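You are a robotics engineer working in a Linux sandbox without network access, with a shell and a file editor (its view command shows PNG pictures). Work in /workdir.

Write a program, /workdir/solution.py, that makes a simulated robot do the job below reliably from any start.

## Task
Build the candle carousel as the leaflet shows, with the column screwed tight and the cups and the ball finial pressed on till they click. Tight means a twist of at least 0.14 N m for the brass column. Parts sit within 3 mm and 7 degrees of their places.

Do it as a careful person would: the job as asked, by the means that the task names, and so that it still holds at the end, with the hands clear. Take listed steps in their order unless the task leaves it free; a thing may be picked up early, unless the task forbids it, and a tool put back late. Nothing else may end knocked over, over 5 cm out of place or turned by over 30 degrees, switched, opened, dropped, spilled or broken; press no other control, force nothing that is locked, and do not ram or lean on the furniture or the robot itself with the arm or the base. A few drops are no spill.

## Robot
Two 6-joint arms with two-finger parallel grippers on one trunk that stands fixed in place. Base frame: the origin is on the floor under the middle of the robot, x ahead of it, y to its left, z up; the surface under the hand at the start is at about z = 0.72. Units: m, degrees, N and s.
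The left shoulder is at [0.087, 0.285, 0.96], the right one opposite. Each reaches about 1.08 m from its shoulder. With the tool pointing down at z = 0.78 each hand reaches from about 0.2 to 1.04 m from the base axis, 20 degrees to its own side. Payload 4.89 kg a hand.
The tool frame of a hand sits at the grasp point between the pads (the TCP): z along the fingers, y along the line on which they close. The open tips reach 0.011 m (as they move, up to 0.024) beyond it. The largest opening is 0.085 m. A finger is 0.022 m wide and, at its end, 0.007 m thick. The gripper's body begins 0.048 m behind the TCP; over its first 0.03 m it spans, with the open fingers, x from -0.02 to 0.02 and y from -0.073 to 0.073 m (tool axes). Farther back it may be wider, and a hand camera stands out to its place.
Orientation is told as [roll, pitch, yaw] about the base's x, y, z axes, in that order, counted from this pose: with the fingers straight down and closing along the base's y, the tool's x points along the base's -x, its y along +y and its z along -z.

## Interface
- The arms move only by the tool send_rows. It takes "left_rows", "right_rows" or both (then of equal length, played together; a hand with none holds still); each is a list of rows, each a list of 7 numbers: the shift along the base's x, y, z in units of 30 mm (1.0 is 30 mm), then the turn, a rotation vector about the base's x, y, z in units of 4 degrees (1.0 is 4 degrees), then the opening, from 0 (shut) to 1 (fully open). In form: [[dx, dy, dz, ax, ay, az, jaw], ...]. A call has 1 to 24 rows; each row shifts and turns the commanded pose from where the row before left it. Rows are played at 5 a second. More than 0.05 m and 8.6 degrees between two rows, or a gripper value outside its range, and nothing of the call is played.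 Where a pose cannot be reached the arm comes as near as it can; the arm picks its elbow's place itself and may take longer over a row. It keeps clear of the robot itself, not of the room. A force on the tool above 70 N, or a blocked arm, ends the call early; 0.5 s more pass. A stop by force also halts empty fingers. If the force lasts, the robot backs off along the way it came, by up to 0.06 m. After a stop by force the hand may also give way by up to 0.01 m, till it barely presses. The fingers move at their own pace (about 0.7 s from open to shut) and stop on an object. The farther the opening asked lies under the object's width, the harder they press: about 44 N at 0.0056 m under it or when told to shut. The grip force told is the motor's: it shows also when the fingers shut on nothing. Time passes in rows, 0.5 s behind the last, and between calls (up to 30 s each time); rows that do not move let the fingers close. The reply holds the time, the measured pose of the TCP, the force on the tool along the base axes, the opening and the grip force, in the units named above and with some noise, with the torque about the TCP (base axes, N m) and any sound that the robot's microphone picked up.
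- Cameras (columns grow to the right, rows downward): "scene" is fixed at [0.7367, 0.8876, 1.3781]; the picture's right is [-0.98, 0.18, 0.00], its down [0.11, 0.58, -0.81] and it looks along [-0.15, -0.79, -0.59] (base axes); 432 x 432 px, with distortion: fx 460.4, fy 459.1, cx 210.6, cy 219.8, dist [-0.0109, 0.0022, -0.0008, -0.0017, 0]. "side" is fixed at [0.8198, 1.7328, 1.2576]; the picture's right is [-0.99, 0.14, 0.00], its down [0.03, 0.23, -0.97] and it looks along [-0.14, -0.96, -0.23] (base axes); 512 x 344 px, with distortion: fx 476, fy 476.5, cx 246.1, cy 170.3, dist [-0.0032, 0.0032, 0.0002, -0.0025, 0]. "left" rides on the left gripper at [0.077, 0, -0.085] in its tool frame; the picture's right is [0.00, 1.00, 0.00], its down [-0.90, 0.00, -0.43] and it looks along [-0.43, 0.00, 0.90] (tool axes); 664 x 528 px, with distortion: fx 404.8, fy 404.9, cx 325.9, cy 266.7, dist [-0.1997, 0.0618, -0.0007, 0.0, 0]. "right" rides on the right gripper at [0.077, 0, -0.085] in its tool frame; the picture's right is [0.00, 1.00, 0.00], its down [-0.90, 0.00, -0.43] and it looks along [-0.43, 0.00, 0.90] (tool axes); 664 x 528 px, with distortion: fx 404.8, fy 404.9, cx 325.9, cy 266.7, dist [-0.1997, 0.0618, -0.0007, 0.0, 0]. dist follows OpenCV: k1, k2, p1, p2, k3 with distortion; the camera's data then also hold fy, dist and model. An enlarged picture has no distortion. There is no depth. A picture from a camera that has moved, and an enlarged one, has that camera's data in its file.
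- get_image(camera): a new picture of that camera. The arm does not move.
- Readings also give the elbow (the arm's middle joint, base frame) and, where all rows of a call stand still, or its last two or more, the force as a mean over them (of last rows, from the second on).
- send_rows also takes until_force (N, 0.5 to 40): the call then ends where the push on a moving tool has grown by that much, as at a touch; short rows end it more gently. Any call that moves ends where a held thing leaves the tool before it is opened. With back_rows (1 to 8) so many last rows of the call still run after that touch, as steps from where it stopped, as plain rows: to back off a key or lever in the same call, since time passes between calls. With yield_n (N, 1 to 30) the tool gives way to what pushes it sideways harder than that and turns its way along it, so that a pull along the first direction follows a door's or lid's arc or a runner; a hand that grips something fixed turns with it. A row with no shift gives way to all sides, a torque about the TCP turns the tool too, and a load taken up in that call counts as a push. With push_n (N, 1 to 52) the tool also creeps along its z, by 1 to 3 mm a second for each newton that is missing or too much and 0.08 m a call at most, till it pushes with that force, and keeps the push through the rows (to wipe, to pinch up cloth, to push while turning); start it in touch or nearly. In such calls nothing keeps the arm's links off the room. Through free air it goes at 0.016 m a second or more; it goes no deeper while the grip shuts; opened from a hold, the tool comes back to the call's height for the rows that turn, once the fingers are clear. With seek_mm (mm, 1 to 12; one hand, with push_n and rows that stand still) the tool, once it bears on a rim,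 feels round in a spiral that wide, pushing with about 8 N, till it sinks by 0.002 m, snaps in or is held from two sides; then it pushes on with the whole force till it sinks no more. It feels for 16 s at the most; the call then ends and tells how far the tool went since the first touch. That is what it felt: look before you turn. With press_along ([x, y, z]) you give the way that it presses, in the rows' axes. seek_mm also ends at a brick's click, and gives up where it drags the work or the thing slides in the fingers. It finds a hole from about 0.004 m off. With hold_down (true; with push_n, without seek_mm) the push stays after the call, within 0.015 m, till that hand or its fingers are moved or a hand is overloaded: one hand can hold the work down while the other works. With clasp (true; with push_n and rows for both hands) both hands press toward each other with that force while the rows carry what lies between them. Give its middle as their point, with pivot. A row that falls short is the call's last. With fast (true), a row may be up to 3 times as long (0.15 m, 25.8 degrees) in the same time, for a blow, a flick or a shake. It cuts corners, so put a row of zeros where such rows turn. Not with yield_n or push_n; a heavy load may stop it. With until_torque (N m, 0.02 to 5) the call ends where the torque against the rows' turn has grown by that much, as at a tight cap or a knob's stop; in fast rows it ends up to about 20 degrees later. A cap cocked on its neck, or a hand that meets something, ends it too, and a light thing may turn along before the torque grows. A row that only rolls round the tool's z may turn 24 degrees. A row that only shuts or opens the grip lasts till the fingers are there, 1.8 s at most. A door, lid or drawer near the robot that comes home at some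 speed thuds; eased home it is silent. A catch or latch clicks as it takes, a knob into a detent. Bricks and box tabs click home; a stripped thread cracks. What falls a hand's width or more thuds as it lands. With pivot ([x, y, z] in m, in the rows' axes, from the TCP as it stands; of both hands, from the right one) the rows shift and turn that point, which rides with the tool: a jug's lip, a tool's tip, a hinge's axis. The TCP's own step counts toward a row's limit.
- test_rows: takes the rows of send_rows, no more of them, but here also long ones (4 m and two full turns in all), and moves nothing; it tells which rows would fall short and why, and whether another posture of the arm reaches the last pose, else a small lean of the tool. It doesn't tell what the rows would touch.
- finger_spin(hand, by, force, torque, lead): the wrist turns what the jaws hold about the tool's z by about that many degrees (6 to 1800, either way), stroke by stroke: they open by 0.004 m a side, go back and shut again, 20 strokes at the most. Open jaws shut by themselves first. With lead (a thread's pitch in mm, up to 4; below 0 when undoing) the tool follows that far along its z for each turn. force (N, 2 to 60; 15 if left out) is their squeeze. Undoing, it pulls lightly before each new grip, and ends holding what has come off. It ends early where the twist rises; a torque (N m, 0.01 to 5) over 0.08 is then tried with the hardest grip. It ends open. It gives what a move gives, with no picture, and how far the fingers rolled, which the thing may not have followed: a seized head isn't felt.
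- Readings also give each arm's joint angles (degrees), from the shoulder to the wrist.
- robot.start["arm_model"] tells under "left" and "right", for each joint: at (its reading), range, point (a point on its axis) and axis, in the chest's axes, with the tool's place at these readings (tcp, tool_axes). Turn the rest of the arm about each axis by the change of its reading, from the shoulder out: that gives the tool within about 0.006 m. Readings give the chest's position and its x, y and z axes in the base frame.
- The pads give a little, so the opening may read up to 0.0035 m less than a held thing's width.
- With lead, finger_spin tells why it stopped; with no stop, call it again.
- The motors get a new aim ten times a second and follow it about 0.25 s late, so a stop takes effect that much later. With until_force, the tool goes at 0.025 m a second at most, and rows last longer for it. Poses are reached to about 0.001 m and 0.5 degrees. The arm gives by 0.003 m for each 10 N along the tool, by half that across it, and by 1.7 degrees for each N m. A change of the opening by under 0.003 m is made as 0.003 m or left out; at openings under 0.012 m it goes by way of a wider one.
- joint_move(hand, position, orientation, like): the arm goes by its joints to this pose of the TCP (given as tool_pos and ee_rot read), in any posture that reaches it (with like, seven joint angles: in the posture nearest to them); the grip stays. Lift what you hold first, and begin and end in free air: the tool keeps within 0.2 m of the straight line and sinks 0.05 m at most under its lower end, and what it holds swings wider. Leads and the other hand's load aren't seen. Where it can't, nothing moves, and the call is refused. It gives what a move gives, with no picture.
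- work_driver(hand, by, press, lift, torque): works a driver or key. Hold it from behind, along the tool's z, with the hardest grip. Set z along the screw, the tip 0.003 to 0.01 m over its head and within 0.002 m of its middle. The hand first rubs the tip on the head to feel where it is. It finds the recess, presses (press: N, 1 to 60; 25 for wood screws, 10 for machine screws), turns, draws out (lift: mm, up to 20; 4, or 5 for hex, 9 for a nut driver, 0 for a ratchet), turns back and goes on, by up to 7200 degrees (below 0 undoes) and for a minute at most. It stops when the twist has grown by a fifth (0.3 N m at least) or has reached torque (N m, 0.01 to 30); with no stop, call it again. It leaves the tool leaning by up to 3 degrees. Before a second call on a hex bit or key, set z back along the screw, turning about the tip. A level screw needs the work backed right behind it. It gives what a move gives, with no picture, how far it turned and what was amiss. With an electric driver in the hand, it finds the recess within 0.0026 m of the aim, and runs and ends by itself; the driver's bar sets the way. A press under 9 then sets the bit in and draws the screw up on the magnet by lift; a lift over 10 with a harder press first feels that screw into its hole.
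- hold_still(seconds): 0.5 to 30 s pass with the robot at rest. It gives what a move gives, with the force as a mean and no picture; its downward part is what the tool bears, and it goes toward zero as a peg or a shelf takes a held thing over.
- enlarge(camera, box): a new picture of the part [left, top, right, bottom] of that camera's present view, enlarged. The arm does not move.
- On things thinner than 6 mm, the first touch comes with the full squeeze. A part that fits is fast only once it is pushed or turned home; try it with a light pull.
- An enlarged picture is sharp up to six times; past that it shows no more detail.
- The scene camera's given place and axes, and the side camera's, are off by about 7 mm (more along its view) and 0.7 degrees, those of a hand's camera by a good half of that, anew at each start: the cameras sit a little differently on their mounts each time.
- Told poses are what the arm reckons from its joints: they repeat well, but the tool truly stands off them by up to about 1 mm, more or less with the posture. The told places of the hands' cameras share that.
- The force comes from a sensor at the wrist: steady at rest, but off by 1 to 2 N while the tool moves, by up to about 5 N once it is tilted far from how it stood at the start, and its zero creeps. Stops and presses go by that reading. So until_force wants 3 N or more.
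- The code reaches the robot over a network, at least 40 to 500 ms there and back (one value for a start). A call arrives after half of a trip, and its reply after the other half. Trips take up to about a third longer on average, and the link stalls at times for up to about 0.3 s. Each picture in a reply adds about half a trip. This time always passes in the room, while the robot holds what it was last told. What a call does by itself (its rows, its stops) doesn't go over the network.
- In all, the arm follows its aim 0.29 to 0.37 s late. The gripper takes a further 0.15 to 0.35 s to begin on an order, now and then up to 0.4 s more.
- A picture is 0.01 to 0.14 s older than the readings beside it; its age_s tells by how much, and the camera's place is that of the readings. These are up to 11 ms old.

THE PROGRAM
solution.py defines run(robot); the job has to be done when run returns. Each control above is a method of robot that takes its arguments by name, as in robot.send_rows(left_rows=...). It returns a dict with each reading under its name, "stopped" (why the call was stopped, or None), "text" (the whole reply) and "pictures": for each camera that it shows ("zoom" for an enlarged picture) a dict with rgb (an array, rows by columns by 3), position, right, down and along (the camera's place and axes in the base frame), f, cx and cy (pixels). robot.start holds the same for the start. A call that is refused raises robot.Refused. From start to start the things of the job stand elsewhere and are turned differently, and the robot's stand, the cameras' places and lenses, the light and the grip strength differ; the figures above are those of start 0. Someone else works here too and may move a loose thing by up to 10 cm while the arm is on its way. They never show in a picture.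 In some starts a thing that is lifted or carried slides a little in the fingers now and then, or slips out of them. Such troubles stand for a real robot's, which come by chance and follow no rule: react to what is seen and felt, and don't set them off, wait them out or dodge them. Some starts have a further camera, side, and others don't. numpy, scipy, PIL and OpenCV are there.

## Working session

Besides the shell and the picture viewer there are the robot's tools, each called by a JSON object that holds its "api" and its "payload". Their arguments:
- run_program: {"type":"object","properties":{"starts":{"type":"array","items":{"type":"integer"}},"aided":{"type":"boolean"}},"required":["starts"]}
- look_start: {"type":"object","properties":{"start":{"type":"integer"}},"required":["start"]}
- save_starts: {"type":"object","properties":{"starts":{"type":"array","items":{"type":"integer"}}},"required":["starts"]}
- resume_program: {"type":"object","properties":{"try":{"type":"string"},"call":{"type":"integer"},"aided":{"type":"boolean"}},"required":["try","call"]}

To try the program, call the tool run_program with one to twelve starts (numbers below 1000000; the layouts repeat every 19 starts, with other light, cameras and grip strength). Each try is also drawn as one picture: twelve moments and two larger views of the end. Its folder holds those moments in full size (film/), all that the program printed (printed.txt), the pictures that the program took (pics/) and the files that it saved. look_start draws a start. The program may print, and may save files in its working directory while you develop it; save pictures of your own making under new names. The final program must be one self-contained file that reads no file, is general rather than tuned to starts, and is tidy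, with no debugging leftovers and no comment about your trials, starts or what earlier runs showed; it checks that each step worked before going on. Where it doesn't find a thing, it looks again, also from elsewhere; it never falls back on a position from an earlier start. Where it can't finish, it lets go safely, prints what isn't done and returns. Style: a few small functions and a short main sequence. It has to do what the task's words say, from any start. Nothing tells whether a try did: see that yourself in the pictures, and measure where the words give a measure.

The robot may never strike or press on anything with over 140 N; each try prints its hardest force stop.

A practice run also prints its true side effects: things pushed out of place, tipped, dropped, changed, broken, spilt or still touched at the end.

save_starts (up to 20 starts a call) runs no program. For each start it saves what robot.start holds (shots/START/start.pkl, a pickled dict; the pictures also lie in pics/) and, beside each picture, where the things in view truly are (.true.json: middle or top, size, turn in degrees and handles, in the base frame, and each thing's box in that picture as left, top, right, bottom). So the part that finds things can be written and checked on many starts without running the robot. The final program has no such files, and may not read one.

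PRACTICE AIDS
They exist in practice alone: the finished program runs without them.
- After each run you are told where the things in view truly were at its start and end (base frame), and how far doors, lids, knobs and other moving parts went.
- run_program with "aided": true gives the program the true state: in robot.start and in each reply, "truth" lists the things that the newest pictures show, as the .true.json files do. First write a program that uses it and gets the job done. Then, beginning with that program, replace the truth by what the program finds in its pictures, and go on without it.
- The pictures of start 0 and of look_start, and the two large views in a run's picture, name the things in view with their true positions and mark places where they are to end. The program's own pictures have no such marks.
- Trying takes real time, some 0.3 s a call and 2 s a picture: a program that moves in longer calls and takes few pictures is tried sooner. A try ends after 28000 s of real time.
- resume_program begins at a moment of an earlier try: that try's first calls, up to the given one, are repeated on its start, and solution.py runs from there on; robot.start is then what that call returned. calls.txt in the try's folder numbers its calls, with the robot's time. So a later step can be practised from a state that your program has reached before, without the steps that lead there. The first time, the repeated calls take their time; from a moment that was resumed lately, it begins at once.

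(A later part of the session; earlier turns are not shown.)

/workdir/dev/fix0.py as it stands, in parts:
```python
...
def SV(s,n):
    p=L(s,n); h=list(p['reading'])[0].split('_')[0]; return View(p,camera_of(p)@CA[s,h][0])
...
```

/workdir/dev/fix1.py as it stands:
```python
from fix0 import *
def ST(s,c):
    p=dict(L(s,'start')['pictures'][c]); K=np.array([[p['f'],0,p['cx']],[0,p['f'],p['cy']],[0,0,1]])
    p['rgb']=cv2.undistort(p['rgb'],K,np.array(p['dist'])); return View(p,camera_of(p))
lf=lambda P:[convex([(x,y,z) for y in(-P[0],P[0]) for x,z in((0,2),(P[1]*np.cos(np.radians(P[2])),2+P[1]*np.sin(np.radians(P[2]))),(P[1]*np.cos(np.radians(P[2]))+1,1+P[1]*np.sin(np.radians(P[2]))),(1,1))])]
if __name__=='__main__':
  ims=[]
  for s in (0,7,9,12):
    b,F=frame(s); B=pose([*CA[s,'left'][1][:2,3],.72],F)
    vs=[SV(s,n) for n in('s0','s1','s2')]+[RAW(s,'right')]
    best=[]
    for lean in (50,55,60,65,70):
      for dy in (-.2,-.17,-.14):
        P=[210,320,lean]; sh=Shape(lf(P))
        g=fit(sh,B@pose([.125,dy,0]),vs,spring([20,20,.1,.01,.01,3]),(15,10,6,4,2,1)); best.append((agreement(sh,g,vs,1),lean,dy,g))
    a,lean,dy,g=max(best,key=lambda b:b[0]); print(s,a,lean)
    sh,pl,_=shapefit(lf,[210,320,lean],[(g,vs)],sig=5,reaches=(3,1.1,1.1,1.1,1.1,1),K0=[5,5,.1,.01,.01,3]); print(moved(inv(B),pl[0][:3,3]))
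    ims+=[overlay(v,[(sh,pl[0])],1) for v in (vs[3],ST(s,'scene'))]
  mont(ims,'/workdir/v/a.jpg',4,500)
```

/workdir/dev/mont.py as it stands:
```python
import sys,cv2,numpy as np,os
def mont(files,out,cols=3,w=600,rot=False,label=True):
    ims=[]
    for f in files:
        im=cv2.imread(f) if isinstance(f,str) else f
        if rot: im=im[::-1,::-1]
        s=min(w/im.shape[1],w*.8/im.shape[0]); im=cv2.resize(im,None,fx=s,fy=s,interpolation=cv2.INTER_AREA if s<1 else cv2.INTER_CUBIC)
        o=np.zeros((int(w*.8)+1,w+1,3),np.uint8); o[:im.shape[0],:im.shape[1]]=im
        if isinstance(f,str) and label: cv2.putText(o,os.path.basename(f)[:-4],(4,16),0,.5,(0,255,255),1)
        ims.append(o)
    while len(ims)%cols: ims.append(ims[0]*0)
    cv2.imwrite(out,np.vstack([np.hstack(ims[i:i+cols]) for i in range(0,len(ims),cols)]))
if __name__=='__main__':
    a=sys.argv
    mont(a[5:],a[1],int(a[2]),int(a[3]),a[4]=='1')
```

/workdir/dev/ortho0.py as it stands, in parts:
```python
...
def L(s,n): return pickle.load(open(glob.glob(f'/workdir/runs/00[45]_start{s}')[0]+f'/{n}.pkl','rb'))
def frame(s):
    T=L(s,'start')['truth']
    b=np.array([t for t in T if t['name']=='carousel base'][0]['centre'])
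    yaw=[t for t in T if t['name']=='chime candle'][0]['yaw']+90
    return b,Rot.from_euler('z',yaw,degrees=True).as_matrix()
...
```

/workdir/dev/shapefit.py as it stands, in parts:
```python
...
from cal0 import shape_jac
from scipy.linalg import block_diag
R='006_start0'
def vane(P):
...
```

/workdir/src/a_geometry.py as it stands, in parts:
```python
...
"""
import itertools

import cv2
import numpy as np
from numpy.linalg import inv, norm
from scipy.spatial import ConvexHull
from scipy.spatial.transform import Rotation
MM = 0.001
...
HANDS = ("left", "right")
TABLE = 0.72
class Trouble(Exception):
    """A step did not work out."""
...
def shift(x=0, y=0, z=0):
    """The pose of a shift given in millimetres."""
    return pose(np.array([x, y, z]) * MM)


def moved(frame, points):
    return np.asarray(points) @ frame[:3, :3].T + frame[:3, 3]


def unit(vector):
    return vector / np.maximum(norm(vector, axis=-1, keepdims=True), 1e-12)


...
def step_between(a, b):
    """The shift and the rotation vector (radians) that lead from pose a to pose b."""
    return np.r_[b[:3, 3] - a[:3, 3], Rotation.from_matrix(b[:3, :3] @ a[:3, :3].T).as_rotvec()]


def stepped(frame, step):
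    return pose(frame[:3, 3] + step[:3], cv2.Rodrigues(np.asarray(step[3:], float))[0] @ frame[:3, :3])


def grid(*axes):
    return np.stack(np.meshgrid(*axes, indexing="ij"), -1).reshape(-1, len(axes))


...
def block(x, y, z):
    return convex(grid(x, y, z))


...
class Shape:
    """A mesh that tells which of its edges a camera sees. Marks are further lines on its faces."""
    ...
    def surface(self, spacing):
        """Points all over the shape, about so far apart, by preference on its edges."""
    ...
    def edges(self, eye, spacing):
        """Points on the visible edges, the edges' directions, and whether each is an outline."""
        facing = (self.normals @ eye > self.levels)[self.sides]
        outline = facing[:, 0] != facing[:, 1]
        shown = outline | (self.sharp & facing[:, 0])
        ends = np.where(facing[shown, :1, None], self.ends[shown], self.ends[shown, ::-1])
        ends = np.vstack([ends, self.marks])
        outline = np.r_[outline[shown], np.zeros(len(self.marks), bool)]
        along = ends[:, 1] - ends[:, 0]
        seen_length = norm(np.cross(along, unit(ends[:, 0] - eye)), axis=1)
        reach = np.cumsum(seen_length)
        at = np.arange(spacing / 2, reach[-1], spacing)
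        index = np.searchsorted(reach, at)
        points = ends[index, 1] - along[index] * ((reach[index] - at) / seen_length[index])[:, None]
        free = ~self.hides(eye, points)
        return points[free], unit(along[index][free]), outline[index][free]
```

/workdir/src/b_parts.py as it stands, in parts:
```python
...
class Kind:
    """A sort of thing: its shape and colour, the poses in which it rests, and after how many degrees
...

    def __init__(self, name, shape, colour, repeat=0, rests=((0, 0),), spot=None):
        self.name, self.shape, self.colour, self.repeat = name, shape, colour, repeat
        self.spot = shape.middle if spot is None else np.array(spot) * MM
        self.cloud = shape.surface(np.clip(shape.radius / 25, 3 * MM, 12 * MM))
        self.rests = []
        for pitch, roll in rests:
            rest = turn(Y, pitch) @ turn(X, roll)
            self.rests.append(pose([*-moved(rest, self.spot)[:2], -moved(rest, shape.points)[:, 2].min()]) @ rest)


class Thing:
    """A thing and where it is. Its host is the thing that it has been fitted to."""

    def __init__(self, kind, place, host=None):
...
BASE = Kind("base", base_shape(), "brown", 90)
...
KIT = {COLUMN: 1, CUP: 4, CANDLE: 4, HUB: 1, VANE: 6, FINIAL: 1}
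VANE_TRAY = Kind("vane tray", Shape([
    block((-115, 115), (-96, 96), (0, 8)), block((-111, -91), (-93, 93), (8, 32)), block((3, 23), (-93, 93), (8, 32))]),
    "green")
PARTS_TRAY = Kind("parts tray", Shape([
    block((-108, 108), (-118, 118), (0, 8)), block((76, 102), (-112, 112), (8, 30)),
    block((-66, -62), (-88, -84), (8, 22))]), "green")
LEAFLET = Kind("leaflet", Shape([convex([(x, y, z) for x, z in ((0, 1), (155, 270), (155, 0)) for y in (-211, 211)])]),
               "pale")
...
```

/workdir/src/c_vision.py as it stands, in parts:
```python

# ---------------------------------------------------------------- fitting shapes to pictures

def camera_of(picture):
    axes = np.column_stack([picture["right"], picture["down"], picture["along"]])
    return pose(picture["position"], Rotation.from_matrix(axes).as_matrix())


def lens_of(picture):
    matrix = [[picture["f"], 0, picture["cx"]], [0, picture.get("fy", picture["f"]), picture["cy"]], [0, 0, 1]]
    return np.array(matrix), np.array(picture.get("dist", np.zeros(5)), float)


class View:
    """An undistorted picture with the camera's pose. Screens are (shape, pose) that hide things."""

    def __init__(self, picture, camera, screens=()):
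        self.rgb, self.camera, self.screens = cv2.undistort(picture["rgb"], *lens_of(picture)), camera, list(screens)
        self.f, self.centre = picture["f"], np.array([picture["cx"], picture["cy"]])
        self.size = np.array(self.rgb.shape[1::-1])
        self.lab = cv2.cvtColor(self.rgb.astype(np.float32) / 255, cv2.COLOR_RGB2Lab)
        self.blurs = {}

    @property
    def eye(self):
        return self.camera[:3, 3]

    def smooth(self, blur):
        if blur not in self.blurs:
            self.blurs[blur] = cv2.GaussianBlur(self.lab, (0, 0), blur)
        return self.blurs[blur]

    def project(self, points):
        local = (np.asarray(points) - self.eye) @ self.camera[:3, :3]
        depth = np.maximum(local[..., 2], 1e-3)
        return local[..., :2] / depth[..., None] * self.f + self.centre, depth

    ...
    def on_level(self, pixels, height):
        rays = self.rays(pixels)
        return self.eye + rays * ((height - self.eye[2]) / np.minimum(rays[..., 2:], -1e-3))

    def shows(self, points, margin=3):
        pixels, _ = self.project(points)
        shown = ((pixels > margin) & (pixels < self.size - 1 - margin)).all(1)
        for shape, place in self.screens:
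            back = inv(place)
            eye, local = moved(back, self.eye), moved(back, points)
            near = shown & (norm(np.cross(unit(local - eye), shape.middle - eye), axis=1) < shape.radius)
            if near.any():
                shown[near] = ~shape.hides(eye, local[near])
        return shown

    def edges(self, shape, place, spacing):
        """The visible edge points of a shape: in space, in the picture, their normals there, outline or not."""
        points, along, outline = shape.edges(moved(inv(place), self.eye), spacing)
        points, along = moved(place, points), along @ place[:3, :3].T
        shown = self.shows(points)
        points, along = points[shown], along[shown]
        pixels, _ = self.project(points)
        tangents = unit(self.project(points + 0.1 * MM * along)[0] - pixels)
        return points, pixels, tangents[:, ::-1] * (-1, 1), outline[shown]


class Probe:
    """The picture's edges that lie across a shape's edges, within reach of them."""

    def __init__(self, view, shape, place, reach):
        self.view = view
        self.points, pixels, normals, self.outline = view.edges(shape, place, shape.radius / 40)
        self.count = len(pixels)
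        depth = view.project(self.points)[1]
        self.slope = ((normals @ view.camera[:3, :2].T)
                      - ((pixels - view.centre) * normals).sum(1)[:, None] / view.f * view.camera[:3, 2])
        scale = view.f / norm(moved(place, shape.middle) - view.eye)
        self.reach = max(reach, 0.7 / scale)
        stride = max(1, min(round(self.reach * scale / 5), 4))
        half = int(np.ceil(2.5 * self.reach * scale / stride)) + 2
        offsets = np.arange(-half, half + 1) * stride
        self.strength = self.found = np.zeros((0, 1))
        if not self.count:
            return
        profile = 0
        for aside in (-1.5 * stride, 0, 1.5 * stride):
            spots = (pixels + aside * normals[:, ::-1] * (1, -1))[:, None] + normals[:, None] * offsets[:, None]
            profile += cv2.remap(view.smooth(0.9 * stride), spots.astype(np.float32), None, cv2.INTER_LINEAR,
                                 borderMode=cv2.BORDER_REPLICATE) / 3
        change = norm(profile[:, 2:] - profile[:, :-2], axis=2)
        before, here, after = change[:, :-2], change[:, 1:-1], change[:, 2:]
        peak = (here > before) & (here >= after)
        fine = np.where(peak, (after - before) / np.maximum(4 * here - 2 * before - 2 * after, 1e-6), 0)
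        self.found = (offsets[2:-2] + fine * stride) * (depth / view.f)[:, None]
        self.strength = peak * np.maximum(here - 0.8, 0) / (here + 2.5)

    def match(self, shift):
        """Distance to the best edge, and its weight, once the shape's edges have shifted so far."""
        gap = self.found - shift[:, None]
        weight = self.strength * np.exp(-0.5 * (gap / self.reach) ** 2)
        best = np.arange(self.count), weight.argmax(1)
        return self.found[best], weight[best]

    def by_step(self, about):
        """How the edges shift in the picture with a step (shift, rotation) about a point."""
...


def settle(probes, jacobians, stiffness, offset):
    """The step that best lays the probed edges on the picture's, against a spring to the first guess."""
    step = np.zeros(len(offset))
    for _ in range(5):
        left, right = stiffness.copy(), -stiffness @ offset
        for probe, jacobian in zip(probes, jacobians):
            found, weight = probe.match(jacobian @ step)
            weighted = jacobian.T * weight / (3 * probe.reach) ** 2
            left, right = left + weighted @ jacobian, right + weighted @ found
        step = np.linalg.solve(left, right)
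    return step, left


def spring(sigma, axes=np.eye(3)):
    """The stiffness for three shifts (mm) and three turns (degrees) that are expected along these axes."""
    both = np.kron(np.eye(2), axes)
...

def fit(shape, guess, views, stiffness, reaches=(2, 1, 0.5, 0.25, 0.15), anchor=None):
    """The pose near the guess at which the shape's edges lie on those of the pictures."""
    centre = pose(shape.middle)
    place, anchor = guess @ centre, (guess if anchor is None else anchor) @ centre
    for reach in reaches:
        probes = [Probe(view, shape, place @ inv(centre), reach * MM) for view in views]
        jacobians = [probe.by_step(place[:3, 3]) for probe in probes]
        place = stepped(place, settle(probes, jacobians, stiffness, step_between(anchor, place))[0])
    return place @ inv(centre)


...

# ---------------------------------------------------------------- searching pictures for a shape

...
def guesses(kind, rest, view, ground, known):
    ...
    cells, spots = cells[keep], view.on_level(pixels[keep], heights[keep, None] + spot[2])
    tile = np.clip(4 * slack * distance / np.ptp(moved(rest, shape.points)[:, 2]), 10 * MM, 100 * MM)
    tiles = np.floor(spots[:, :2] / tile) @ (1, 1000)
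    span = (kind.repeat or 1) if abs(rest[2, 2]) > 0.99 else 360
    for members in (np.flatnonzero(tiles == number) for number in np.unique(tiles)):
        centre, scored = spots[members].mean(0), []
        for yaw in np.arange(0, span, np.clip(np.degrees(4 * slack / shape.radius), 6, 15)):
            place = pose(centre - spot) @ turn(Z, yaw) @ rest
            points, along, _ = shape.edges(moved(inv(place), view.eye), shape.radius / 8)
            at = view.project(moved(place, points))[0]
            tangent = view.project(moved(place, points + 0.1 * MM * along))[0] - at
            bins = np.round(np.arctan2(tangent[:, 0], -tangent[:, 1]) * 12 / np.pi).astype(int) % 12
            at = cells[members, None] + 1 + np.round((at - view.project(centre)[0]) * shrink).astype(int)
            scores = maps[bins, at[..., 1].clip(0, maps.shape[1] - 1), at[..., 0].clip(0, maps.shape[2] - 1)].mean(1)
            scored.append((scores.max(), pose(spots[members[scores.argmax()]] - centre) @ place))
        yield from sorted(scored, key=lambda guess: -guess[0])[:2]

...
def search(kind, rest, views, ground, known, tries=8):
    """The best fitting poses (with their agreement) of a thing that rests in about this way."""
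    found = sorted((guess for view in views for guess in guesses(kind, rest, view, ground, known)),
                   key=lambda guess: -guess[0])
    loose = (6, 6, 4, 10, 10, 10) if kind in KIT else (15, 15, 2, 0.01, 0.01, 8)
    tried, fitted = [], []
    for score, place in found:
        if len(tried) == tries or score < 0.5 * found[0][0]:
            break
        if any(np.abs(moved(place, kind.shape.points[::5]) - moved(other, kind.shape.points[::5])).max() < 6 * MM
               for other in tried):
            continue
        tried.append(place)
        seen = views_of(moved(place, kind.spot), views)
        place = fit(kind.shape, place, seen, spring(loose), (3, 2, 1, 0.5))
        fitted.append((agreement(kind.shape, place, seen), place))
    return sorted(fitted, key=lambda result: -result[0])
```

View /workdir/v/a.jpg

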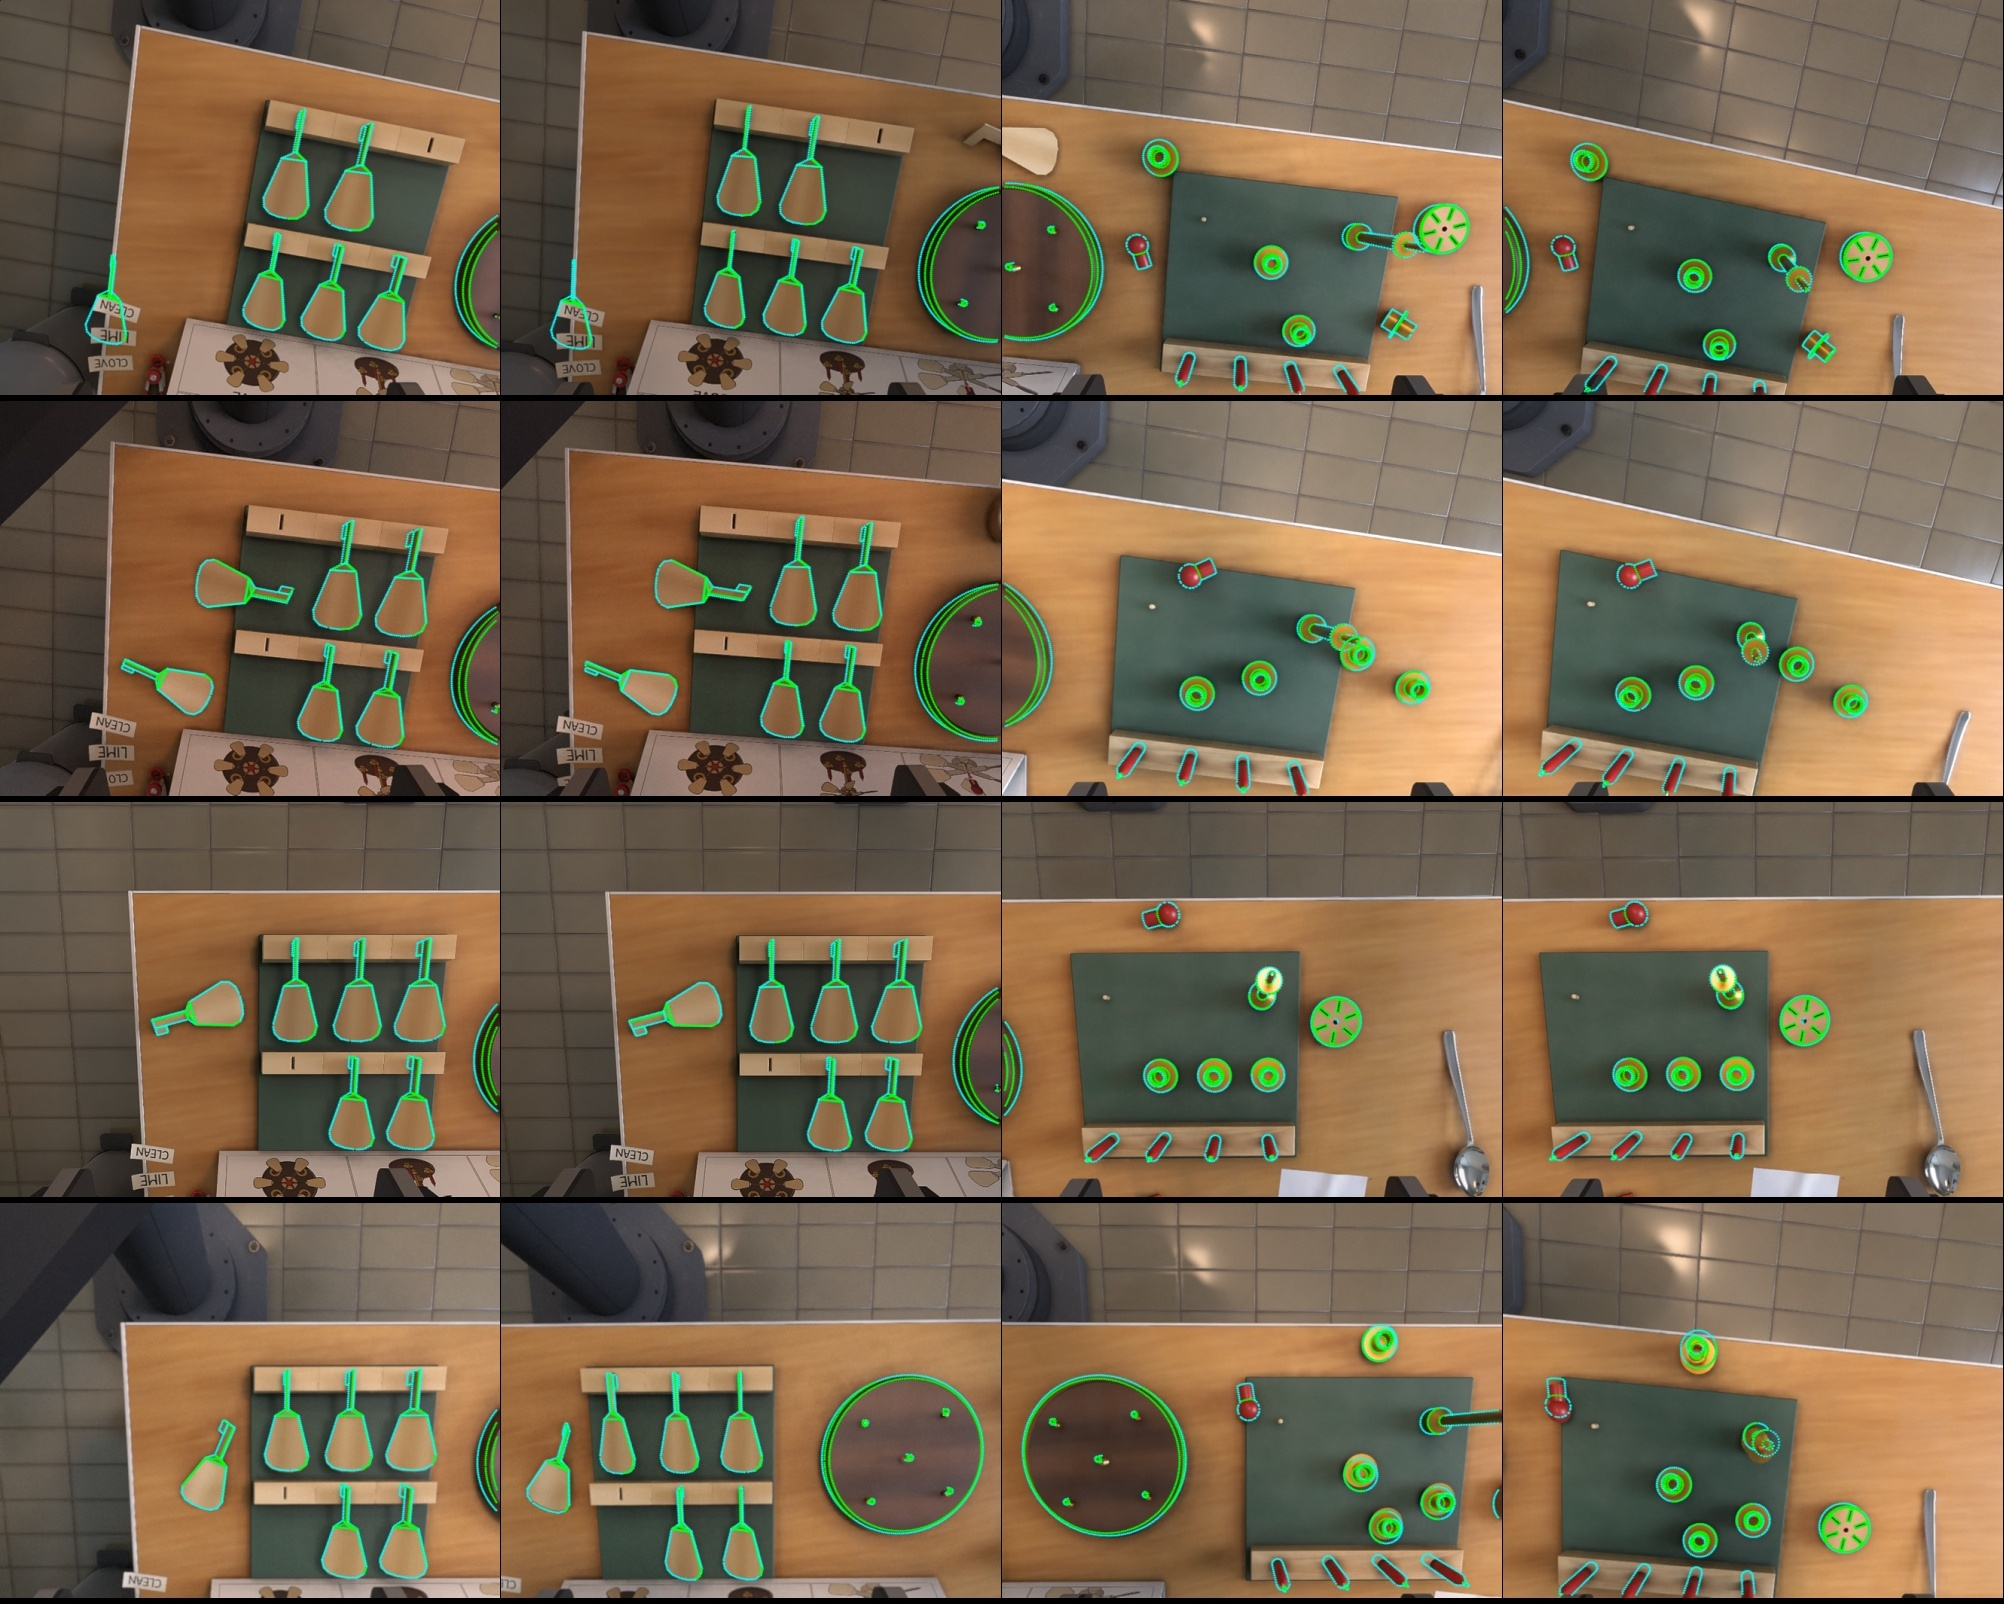

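```bash
cd /workdir && python - <<'E'
import sys; sys.path.insert(0,'dev')
import os; os.chdir('dev')
from fix1 import *
v=SV(7,'s0'); print(v.on_level(np.array([[262,136],[0,410.]]),.797))
print(L(0,'start').keys()); print(L(0,'start')['pictures']['left'].keys())
p='/workdir/src/c_vision.py'; s=open(p).read()
s=s.replace('''    """An undistorted picture with the camera's pose. Screens are (shape, pose) that hide things."""

    def __init__(self, picture, camera, screens=()):
        self.rgb, self.camera, self.screens = cv2.undistort(picture["rgb"], *lens_of(picture)), camera, list(screens)
''','''    """An undistorted picture with the camera's pose. Screens are the things that may hide others in it."""

    def __init__(self, picture, camera, screens=()):
        self.rgb, self.camera, self.screens = cv2.undistort(picture["rgb"], *lens_of(picture)), camera, list(screens)
''')
s=s.replace('''    def shows(self, points, margin=3):
        pixels, _ = self.project(points)
        shown = ((pixels > margin) & (pixels < self.size - 1 - margin)).all(1)
        for shape, place in self.screens:
            back = inv(place)
''','''    def shows(self, points, owner=None):
        pixels, _ = self.project(points)
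        shown = ((pixels > 3) & (pixels < self.size - 4)).all(1)
        for screen in (screen for screen in self.screens if screen is not owner):
            shape, back = screen.kind.shape, inv(screen.place)
''')
s=s.replace('''    def edges(self, shape, place, spacing):
        """The visible edge points of a shape: in space, in the picture, their normals there, outline or not."""
        points, along, outline = shape.edges(moved(inv(place), self.eye), spacing)
        points, along = moved(place, points), along @ place[:3, :3].T
        shown = self.shows(points)
''','''    def edges(self, thing, place):
        """The points of a thing's edges that would show: in space, in the picture, and their normals there."""
        shape = thing.kind.shape
        points, along = shape.edges(moved(inv(place), self.eye), min(shape.radius / 40, 1 * MM + shape.radius / 200))
        points, along = moved(place, points), along @ place[:3, :3].T
        shown = self.shows(points, thing)
''').replace("return points, pixels, tangents[:, ::-1] * (-1, 1), outline[shown]","return points, pixels, tangents[:, ::-1] * (-1, 1)")
s=s.replace('''    """The picture's edges that lie across a shape's edges, within reach of them."""

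    def __init__(self, view, shape, place, reach):
        self.view = view
        self.points, pixels, normals, self.outline = view.edges(shape, place, shape.radius / 40)
''','''    """The picture's edges that lie across the edges of a thing at this place, within reach of them."""

    def __init__(self, view, thing, place, reach):
        self.view = view
        self.points, pixels, normals = view.edges(thing, place)
''').replace("scale = view.f / norm(moved(place, shape.middle) - view.eye)","scale = view.f / norm(moved(place, thing.kind.shape.middle) - view.eye)")
i=s.index('def fit('); j=s.index('# ---------------------------------------------------------------- searching')
s=s[:i]+'''def fit(thing, guess, views, stiffness, reaches=(2, 1, 0.5, 0.25, 0.15), anchor=None):
    """The pose near the guess at which the thing's edges lie on those of the pictures."""
    centre = pose(thing.kind.shape.middle)
    place, anchor = guess @ centre, (guess if anchor is None else anchor) @ centre
    for reach in reaches:
        probes = [Probe(view, thing, place @ inv(centre), reach * MM) for view in views]
        jacobians = [probe.by_step(place[:3, 3]) for probe in probes]
        place = stepped(place, settle(probes, jacobians, stiffness, step_between(anchor, place)))
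    return place @ inv(centre)


def agreement(thing, place, views, reach=0.3):
    """How well the thing's edges are borne out, from 0 to 1; it takes more than a few edges to score."""
    probes = [Probe(view, thing, place, reach * MM) for view in views]
    return sum(probe.match(np.zeros(probe.count))[1].sum() for probe in probes) / (sum(p.count for p in probes) + 25)


def calibrate(base, views):
    """The error of a hand camera's mount, from its views of the base from several sides."""
    told, first, error = [view.camera for view in views], base.place, np.eye(4)
    stiffness = block_diag(spring((10, 10, 5, 0.02, 0.02, 5)), spring((4, 4, 4, 0.5, 0.5, 0.5)))
    for reach in (6, 4, 3, 2, 1, 0.6, 0.4, 0.3, 0.2, 0.2):
        probes = [Probe(view, base, base.place, reach * MM) for view in views]
        jacobians = [np.hstack([probe.by_step(base.place[:3, 3]),
                                -probe.by_step(probe.view.eye) @ np.kron(np.eye(2), probe.view.camera[:3, :3])])
                     for probe in probes]
        step = settle(probes, jacobians, stiffness,
                      np.r_[step_between(first, base.place), step_between(np.eye(4), error)])
        base.place, error = stepped(base.place, step[:6]), error @ stepped(np.eye(4), step[6:])
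        for view, camera in zip(views, told):
            view.camera = camera @ error
    return error


'''+s[j:]
s=s.replace("    return step, left\n","    return step\n")
s=s.replace("points, along, _ = shape.edges(","points, along = shape.edges(")
s=s.replace('''        place = fit(kind.shape, place, seen, spring(loose), (3, 2, 1, 0.5))
        fitted.append((agreement(kind.shape, place, seen), place))
''','''        thing = Thing(kind, place)
        thing.place = fit(thing, place, seen, spring(loose), (3, 2, 1, 0.5))
        fitted.append((agreement(thing, thing.place, seen), thing))
''').replace('"""The best fitting poses (with their agreement) of a thing that rests in about this way."""','"""Things of a kind that may rest in about this way, with their agreement, the best first."""')
open(p,'w').write(s)
p='/workdir/src/a_geometry.py'; s=open(p).read()
s=s.replace("import itertools\n","import itertools\nfrom functools import cache, cached_property\n").replace("from scipy.spatial import ConvexHull","from scipy.linalg import block_diag\nfrom scipy.spatial import ConvexHull, cKDTree")
s=s.replace('''"""Points on the visible edges, the edges' directions, and whether each is an outline."""''','''"""Points on the edges that show from the eye, and the edges' directions."""''')
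s=s.replace('''        outline = facing[:, 0] != facing[:, 1]
        shown = outline | (self.sharp & facing[:, 0])
        ends = np.where(facing[shown, :1, None], self.ends[shown], self.ends[shown, ::-1])
        ends = np.vstack([ends, self.marks])
        outline = np.r_[outline[shown], np.zeros(len(self.marks), bool)]
''','''        ends = np.vstack([self.ends[(facing[:, 0] != facing[:, 1]) | (self.sharp & facing[:, 0])], self.marks])
''').replace("unit(along[index][free]), outline[index][free]","unit(along[index][free])")
open(p,'w').write(s)
p='/workdir/src/b_parts.py'; s=open(p).read()
s=s.replace("        self.cloud = shape.surface(np.clip(shape.radius / 25, 3 * MM, 12 * MM))\n","")
s=s.replace('''[:, 2].min()]) @ rest)
''','''[:, 2].min()]) @ rest)

    @cached_property
    def cloud(self):
        return self.shape.surface(np.clip(self.shape.radius / 25, 3 * MM, 12 * MM))
''')
s=s.replace('''    @property
    def tilt(self):''','''    @property
    def cloud(self):
        return moved(self.place, self.kind.cloud)

    @property
    def tilt(self):''').replace("def __init__(self, name, shape, colour, repeat","def __init__(self, name, shape, colour=None, repeat")
open(p,'w').write(s)
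E
cat > src/d_arm.py <<'E'


# ---------------------------------------------------------------- the arms

DOWN = pose(axes=np.diag([-1.0, 1, -1]))
SHOULDER, UPPER_ARM, FOREARM, WRIST_ASIDE, WRIST, TOOL = (0.06, 0.42, 0), 0.425, 0.3921, 0.134, 0.1, 0.242
LOWEST, HIGHEST = np.array([[-165, -90, 10, -60, 15, -170], [165, 105, 152, 265, 165, 170]])
RAISE = np.array([0, -1, 0, -1, 0, 0])
PARKED = np.array([-25, -12, 112, 100, 90, -25])
AROUND = unit(np.vstack([np.eye(3), -np.eye(3), grid(*[(-1, 1)] * 3)]))
BEAM = moved(shift(z=-200), Shape([block((-60, 185), (-560, 560), (-35, 40))]).surface(20 * MM))


def fingertip(opening):
    """How far the fingers reach beyond the TCP at this opening (both in mm)."""
    return np.sqrt(57 ** 2 - (opening / 2 - 6) ** 2) - 32.7


@cache
def gripper_boxes(opening):
    """The gripper as boxes in the tool frame: the ranges of x, y, z and a rounding about z, in mm."""
    half, tip = opening / 2, fingertip(opening)
    boxes = [(-22, 22, -half - 36, half + 36, -100, -47, 0), (-22, 22, -66, 66, -100, -55, 0),
             (0, 0, 0, 0, -305, -97, 41), (-58, -30, -22, 22, -123, -79, 0), (62, 103, -19, 19, -118, -78, 0),
             (30, 70, -12, 12, -125, -92, 0)]
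    for x, inner, outer, far, near in ((11, 0, 7, 37.5, 0), (11, 5, 13, 45, 6), (19, 4, 32, 75, 41)):
        boxes += [(-x, x, half + inner, half + outer, tip - far, tip - near, 0),
                  (-x, x, -half - outer, -half - inner, tip - far, tip - near, 0)]
    return np.array(boxes)


@cache
def gripper_kind(opening):
    """The fingers and their base, a little oversize, as they hide things from the hand's camera."""
    boxes = np.delete(gripper_boxes(opening), [1, 2, 3, 4, 5], 0)[:, :6] + (-0.8, 0.8) * 3
    return Kind("gripper", Shape([block(*box.reshape(3, 2)) for box in boxes]))


def box_around(shape):
    return np.append(np.column_stack([shape.points.min(0), shape.points.max(0)]).ravel() / MM, 0)[None]


def room_around(frame, boxes, points):
    """The distance (mm, 30 at most) from boxes in a frame to the table and to the nearest point."""
    low, high, rounding = boxes[:, 0:6:2], boxes[:, 1:6:2], boxes[:, 6]
    up = frame[2, :3]
    lowest = np.minimum(low * up, high * up).sum(1) - rounding * norm(up[:2])
    local = (points - frame[:3, 3]) @ frame[:3, :3] / MM
    local = local[((local > low.min(0) - 30) & (local < high.max(0) + 30)).all(1), None]
    outside = np.maximum(np.maximum(low - local, local - high), 0)
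    gaps = np.hypot(np.maximum(np.hypot(outside[..., 0], outside[..., 1]) - rounding, 0), outside[..., 2])
    return min(gaps.min(initial=30), (frame[2, 3] - TABLE) / MM + lowest.min())


class Arm:
    """The geometry of one arm. Joints are the six angles that move, in degrees."""

    def __init__(self, side, chest):
        self.sign = 1 if side == "right" else -1
        self.shoulder = chest + np.multiply(SHOULDER, (1, -self.sign, 1))

    def frames(self, joints):
        """The tool's pose, and the points where the links meet, from the shoulder to the TCP."""
        pan, lift, elbow, nod, lean, roll = np.radians(joints) * (self.sign, 1, 1, 1, 1, self.sign)
        out, aside = np.array([np.cos(pan), np.sin(pan), 0]), self.sign * np.array([-np.sin(pan), np.cos(pan), 0])
        upper, fore, up, link = (out * np.sin(a) + Z * np.cos(a) for a in (
            lift, lift + elbow, lift + elbow - nod, lift + elbow - nod + np.pi / 2))
        z = aside * np.cos(lean) - up * np.sin(lean)
        x = np.cross(z, link) * np.sin(roll) - link * np.cos(roll)
        points = np.cumsum([self.shoulder, UPPER_ARM * upper, FOREARM * fore, WRIST_ASIDE * aside, WRIST * link,
                            TOOL * z], axis=0)
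        return pose(points[-1], np.column_stack([x, np.cross(z, x), z])), points

    def solve(self, tools):
        """The joints for each of the tool's poses; nan where it is out of reach."""
        x, y, z, place = np.moveaxis(np.asarray(tools)[..., :3, :], -1, 0)
        wrist = place - TOOL * z - self.shoulder
        with np.errstate(invalid="ignore"):
            pan = np.arctan2(wrist[..., 1], wrist[..., 0]) - self.sign * np.arcsin(
                WRIST_ASIDE / norm(wrist[..., :2], axis=-1))
            out = np.stack([np.cos(pan), np.sin(pan), 0 * pan], -1)
            lean = np.arccos(self.sign * (z * np.cross(Z, out)).sum(-1))
            tip = np.arctan2(-(z * out).sum(-1), -z[..., 2])
            link = out * np.cos(tip)[..., None] - Z * np.sin(tip)[..., None]
            far, high = ((wrist - WRIST * link) * out).sum(-1), (wrist - WRIST * link)[..., 2]
            elbow = np.arccos((far ** 2 + high ** 2 - UPPER_ARM ** 2 - FOREARM ** 2) / (2 * UPPER_ARM * FOREARM))
        lift = np.arctan2(far, high) - np.arctan2(FOREARM * np.sin(elbow), UPPER_ARM + FOREARM * np.cos(elbow))
        roll = self.sign * np.arctan2((link * y).sum(-1), -(link * x).sum(-1))
        joints = np.degrees(np.stack([self.sign * pan, lift, elbow, lift + elbow - tip, lean, roll], -1))
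        return np.where(((joints > LOWEST) & (joints < HIGHEST)).all(-1, keepdims=True), joints, np.nan)

    def cloud(self, joints):
        """Points round the whole arm."""
        tool, points = self.frames(joints)
        spine = np.vstack([*np.linspace(points[:-2], points[1:-1], 14), np.linspace(points[-2], points[-1], 8)[:5]])
        corners = np.vstack([grid(*box[:6].reshape(3, 2)) for box in gripper_boxes(40)])
        return np.vstack([*(spine[:, None] + 0.065 * AROUND), moved(tool, corners * MM)])

    def room(self, joints, points):
        """The distance (mm) from the forearm and the wrist to the nearest point."""
        links = self.frames(joints)[1][1:5]
        points = points[points[:, 2] > links[:, 2].min() - 0.1]
        spine = np.vstack(np.linspace(links[:-1], links[1:], 12))
        return cKDTree(spine).query(points, distance_upper_bound=0.1)[0].min(initial=0.1) / MM - 62


def strain(joints):
    """A cost for postures near the ends of the arm's reach; infinite beyond them."""
    elbow, lean, roll = joints[..., 2], joints[..., 4], joints[..., 5]
    excess = np.stack([32 - elbow, elbow - 135, np.abs(lean - 90) - 50, np.abs(roll) - 155])
    return np.nan_to_num(excess.clip(0).sum(0), nan=np.inf)


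def eased(poses):
    """Splits a path into calls of rows that start and end gently."""
    steps = np.array([step_between(a, b) for a, b in zip(poses, poses[1:])])
    effort = np.r_[0, np.cumsum(np.maximum(norm(steps[:, :3], axis=1) / 0.045, norm(steps[:, 3:], axis=1) / 0.14))]
    calls = int(effort[-1] / 21) + 1
    count = min(int(effort[-1] / calls) + 3, 24)
    pace = np.minimum(1, 0.4 * np.minimum(np.arange(count) + 1, count - np.arange(count)))
    for call in range(calls):
        at = np.interp((call + np.cumsum(pace) / pace.sum()) / calls * effort[-1], effort, np.arange(len(poses)))
        index = np.minimum(at.astype(int), len(steps) - 1)
        yield [stepped(poses[k], steps[k] * share) for k, share in zip(index, at - index)]


class Link:
    """The robot, with the readings of its latest replies."""

    def __init__(self, robot):
        self.robot, self.readings = robot, dict(robot.start)

    def call(self, control, **arguments):
        try:
            reply = getattr(self.robot, control)(**arguments)
        except self.robot.Refused as refusal:
            raise Trouble(f"{control} was refused: {refusal}") from None
        self.readings.update(reply)
        return reply


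class Hand:
    """An arm with its gripper and camera. The grip is the held thing's pose in the tool frame."""

    def __init__(self, link, side):
        self.link, self.side = link, side
        self.arm = Arm(side, np.array(link.readings["chest position"]))
        picture = link.readings["pictures"][side]
        self.lens, self.picture_size = lens_of(picture), np.array(picture["rgb"].shape[1::-1])
        self.mount, self.mount_error = inv(self.pose) @ camera_of(picture), np.eye(4)
        self.opening, self.held, self.grip = 85, None, None

    def reading(self, name):
        return np.array(self.link.readings[f"{self.side}_{name}"])

    @property
    def pose(self):
        axes = Rotation.from_euler("xyz", self.reading("ee_rot"), degrees=True).as_matrix()
        return pose(self.reading("tool_pos"), axes) @ DOWN

    @property
    def joints(self):
        return np.delete(self.reading("joint angles"), 2)

    @property
    def width(self):
        return float(self.reading("width")) / MM

    def command(self, control, **arguments):
        reply = self.link.call(control, **arguments)
        if self.held:
            self.held.place = self.pose @ self.grip
        return reply

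    def rows(self, poses):
        steps = [step_between(a, b) for a, b in zip([self.pose, *poses], poses)]
        return {f"{self.side}_rows": [[*step[:3] / 0.03, *np.degrees(step[3:]) / 4, self.opening / 85]
                                      for step in steps]}

    def send(self, poses, **options):
        return self.command("send_rows", **self.rows(poses), **options)

    def set_jaws(self, opening):
        self.opening = opening
        self.send([self.pose])

    def follow(self, path):
        for poses in eased([self.pose, *path]):
            stopped = self.send(poses)["stopped"]
            miss = step_between(self.pose, poses[-1])
            if stopped or norm(miss[:3]) > 5 * MM or norm(miss[3:]) > 0.04:
                raise Trouble(f"the {self.side} arm was stopped on its way: {stopped or 'it fell short'}")

    def move(self, tool):
        self.follow([tool])

    def rise(self, millimetres):
        self.move(shift(z=millimetres) @ self.pose)

    def feel(self, tool, force):
        """Goes straight to a pose, but stops at a touch."""
        step = step_between(self.pose, tool)
        count = min(int(norm(step[:3]) / (4 * MM)) + 1, 24)
        return self.send([stepped(self.pose, step * (k + 1) / count) for k in range(count)], until_force=force)

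    def room(self, joints, points, opening):
        """The distance (mm) from the arm, the gripper and what it holds to the nearest obstacle."""
        tool = self.arm.frames(joints)[0]
        gaps = [self.arm.room(joints, points), room_around(tool, gripper_boxes(round(opening)), points)]
        if self.held:
            gaps.append(room_around(tool @ self.grip, box_around(self.held.kind.shape), points))
        return min(gaps)

    def routes(self, goal):
        """Paths of the joints to a goal: the direct one, and ever higher hops."""
        ends = np.array([self.joints, goal])
        places = np.array([self.arm.frames(joints)[0][:3, 3] for joints in ends])
        levers = norm((places - self.arm.shoulder)[:, :2], axis=1)
        yield np.linspace(*ends, 30)
        for level in places[:, 2].max() + np.array([0, 0.04, 0.08, 0.13, 0.2, 0.28]):
            tops = ends + np.degrees((level - places[:, 2]) / levers)[:, None] * RAISE
            path = np.vstack([np.linspace(ends[0], tops[0], 7)[:-1], np.linspace(*tops, 22),
                              np.linspace(tops[1], ends[1], 7)[1:]])
            path[1:-1] = (path[:-2] + path[1:-1] + path[2:]) / 3
            yield path

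    def travel(self, goal, points):
        """Goes to these joint angles by a way that keeps clear of the points."""
        opening = self.width if self.held else max(self.width, self.opening)
        best = np.inf, None
        for rank, path in enumerate(self.routes(goal)):
            if 3 * rank >= best[0] or not ((path > LOWEST - 5) & (path < HIGHEST + 5)).all():
                continue
            room = np.array([self.room(joints, points, opening) for joints in path])
            cost = 3 * rank + (np.maximum(22 - room, 0) ** 2).sum() / 10
            if cost < best[0] and room[2:].min() > min(3, room[0], room[-1] - 1):
                best = cost, path
        if best[1] is None:
            raise Trouble(f"the {self.side} arm has no free way")
        self.follow([self.arm.frames(joints)[0] for joints in best[1][1:]])

    def snap(self, points, screens):
        """An enlarged picture of these points, from where the hand is."""
        local = moved(inv(self.pose @ self.mount @ self.mount_error), points)
        local[:, 2] = np.maximum(local[:, 2], 0.8 * norm(local[:, :2], axis=1))
        pixels = cv2.projectPoints(local, np.zeros(3), np.zeros(3), *self.lens)[0][:, 0].clip(0, self.picture_size)
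        share = np.clip((np.ptp(pixels, axis=0) / self.picture_size).max(), 1 / 6, 1)
        size = share * self.picture_size
        corner = np.clip((pixels.min(0) + pixels.max(0) - size) / 2, 0, self.picture_size - size)
        box = [int(edge) for edge in (*corner, *(corner + size))]
        picture = self.link.call("enlarge", camera=self.side, box=box)["pictures"]["zoom"]
        fingers = Thing(gripper_kind(round(self.width)), self.pose)
        return View(picture, camera_of(picture) @ self.mount_error, [fingers, *screens])
E
cat > dev/common.py <<'E'
import sys,pickle,glob,os
sys.path.insert(0,'/workdir/dev')
for _f in sorted(glob.glob('/workdir/src/*.py')): exec(compile(open(_f).read(),_f,'exec'))
from ortho0 import L,frame
from mont import mont
np.set_printoptions(precision=3,suppress=True,linewidth=170)
def overlay(view,things,k=1.,step=2):
    im=cv2.resize(view.rgb[...,::-1],None,fx=k,fy=k,interpolation=cv2.INTER_CUBIC)
    for t in things:
        for p in view.edges(t,t.place)[1][::step]:
            cv2.circle(im,tuple(((p+.5)*k*16-8).astype(int)),14,(255,255,0),-1,cv2.LINE_AA,4)
    return im
E
cd dev; cat > t.py <<'E'
from common import *
import time
e=[];f=[]
for s in range(19):
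    for n in ('s0','s1','s2','s3','c_left0','c_left1','c_left2','c_right0','c_right1','c_right2'):
        r=L(s,n)['reading']; h=list(r)[0].split('_')[0]; q=np.delete(r[h+'_joint angles'],2)
        T=pose(r[h+'_tool_pos'],Rotation.from_euler('xyz',r[h+'_ee_rot'],degrees=True).as_matrix())@DOWN
        a=Arm(h,np.array([0,0,.96])); d=step_between(a.frames(q)[0],T); e.append(np.r_[d[:3]*1e3,np.degrees(d[3:])]); f.append(a.solve(a.frames(q)[0])-q)
print(np.abs(e).max(0),np.nanmax(np.abs(f),0),np.isnan(f).any(1).sum())
for h in HANDS: print(Arm(h,np.array([0,0,.96])).frames(PARKED)[0])
for k in (*KIT,BASE,VANE_TRAY,PARTS_TRAY,LEAFLET): t=time.time(); print(k.name,len(k.cloud),round(time.time()-t,2),end='; ')
print(len(BEAM))
E
python t.py
```

```text
[[ 0.18  -0.211  0.797]
 [ 0.173 -0.467  0.797]]
dict_keys(['stopped', 'text', 'time', 'left_tool_pos', 'left_ee_rot', 'left_force', 'left_ft_torque', 'left_width', 'left_gripper_force', 'left_joint angles', 'left_elbow', 'right_tool_pos', 'right_ee_rot', 'right_force', 'right_ft_torque', 'right_width', 'right_gripper_force', 'right_joint angles', 'right_elbow', 'chest position', 'chest axes', 'truth', 'pictures', 'arm_model'])
dict_keys(['position', 'right', 'down', 'along', 'f', 'cx', 'cy', 'fy', 'dist', 'model', 'age_s', 'rgb'])
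[  0.855   0.938   1.11   26.421  47.032 171.631] [  0.    0.    0.    0.    0.  265.4] 40
[[-0.643 -0.766  0.     0.477]
 [-0.766  0.643 -0.     0.467]
 [-0.    -0.    -1.     1.066]
 [ 0.     0.     0.     1.   ]]
[[-0.643  0.766  0.     0.477]
 [ 0.766  0.643  0.    -0.467]
 [-0.     0.    -1.     1.066]
 [ 0.     0.     0.     1.   ]]
column 682 0.03; cup 570 0.0; candle 396 0.0; hub 856 0.0; vane 610 0.0; finial 382 0.0; base 5031 0.04; vane tray 3255 0.0; parts tray 2997 0.0; leaflet 3438 0.0; 1890
```

```bash
cd /workdir && sed -i 's/x = np.cross(z, link) \* np.sin(roll) - link/x = np.cross(link, z) * np.sin(roll) - link/' src/d_arm.py && cd dev && sed -i 's/^print(np.abs(e)/print(np.array(Q)[np.isnan(f).any(1)][::5].round()); print(np.abs(e)/; s/^e=\[\];f=\[\]/e=[];f=[];Q=[]/; s/d=step_between(a.frames/Q.append(q); d=step_between(a.frames/' t.py && python t.py | head -20; python - <<'E'
from common import *
print(np.array([np.r_[np.delete(L(s,'start')['left_joint angles'],2),np.delete(L(s,'start')['right_joint angles'],2)] for s in range(0,19,3)]).round())
print([L(s,'start')['chest position'] for s in (1,5,16)])
E
```

```text
[[ -1.  65.   1.  56.  98. -35.]
 [ 15.  62.   5.  57.  94. -16.]
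 [  9.  63.   5.  61.  94. -17.]
 [  7.  67.   1.  60.  94. -19.]
 [  6.  64.   4.  61.  95. -23.]
 [ 16.  63.   4.  58.  94. -17.]
 [ -4.  62.   5.  52.  91.  -4.]
 [  3.  67.   1.  54.  89.   3.]]
[0.855 0.938 1.11  0.14  0.172 0.122] [0. 0. 0. 0. 0. 0.] 40
[[-1.     0.     0.     0.477]
 [ 0.     1.    -0.     0.467]
 [-0.    -0.    -1.     1.066]
 [ 0.     0.     0.     1.   ]]
[[-1.    -0.     0.     0.477]
 [ 0.     1.     0.    -0.467]
 [-0.     0.    -1.     1.066]
 [ 0.     0.     0.     1.   ]]
column 682 0.07; cup 570 0.0; candle 396 0.0; hub 856 0.0; vane 610 0.0; finial 382 0.0; base 5031 0.06; vane tray 3255 0.01; parts tray 2997 0.0; leaflet 3438 0.0; 1890
[[-11.  -2. 112. 110.  90. -11.  17.   8.  92. 101.  90.  17.]
 [ 16.   7.  94. 101.  90.  16.   1.  -0. 109. 108.  90.   1.]
 [  0.  25.  83. 108.  90.   0.   2.  10.  95. 105.  90.   2.]
 [ -4.  -4. 110. 107.  90.  -4.  13.   5.  98. 103.  90.  13.]
 [ -6.  -2. 104. 102.  90.  -6.   9.   8.  98. 106.  90.   9.]
 [  5.  10.  92. 103.  90.   5.   2.   4.  98. 101.  90.   2.]
 [ 11.   4. 107. 111.  90.  11.   5.  11.  92. 103.  90.   5.]]
[[-0.0, -0.0, 0.9598], [-0.0001, -0.0001, 0.9599], [0.0, 0.0001, 0.96]]
```

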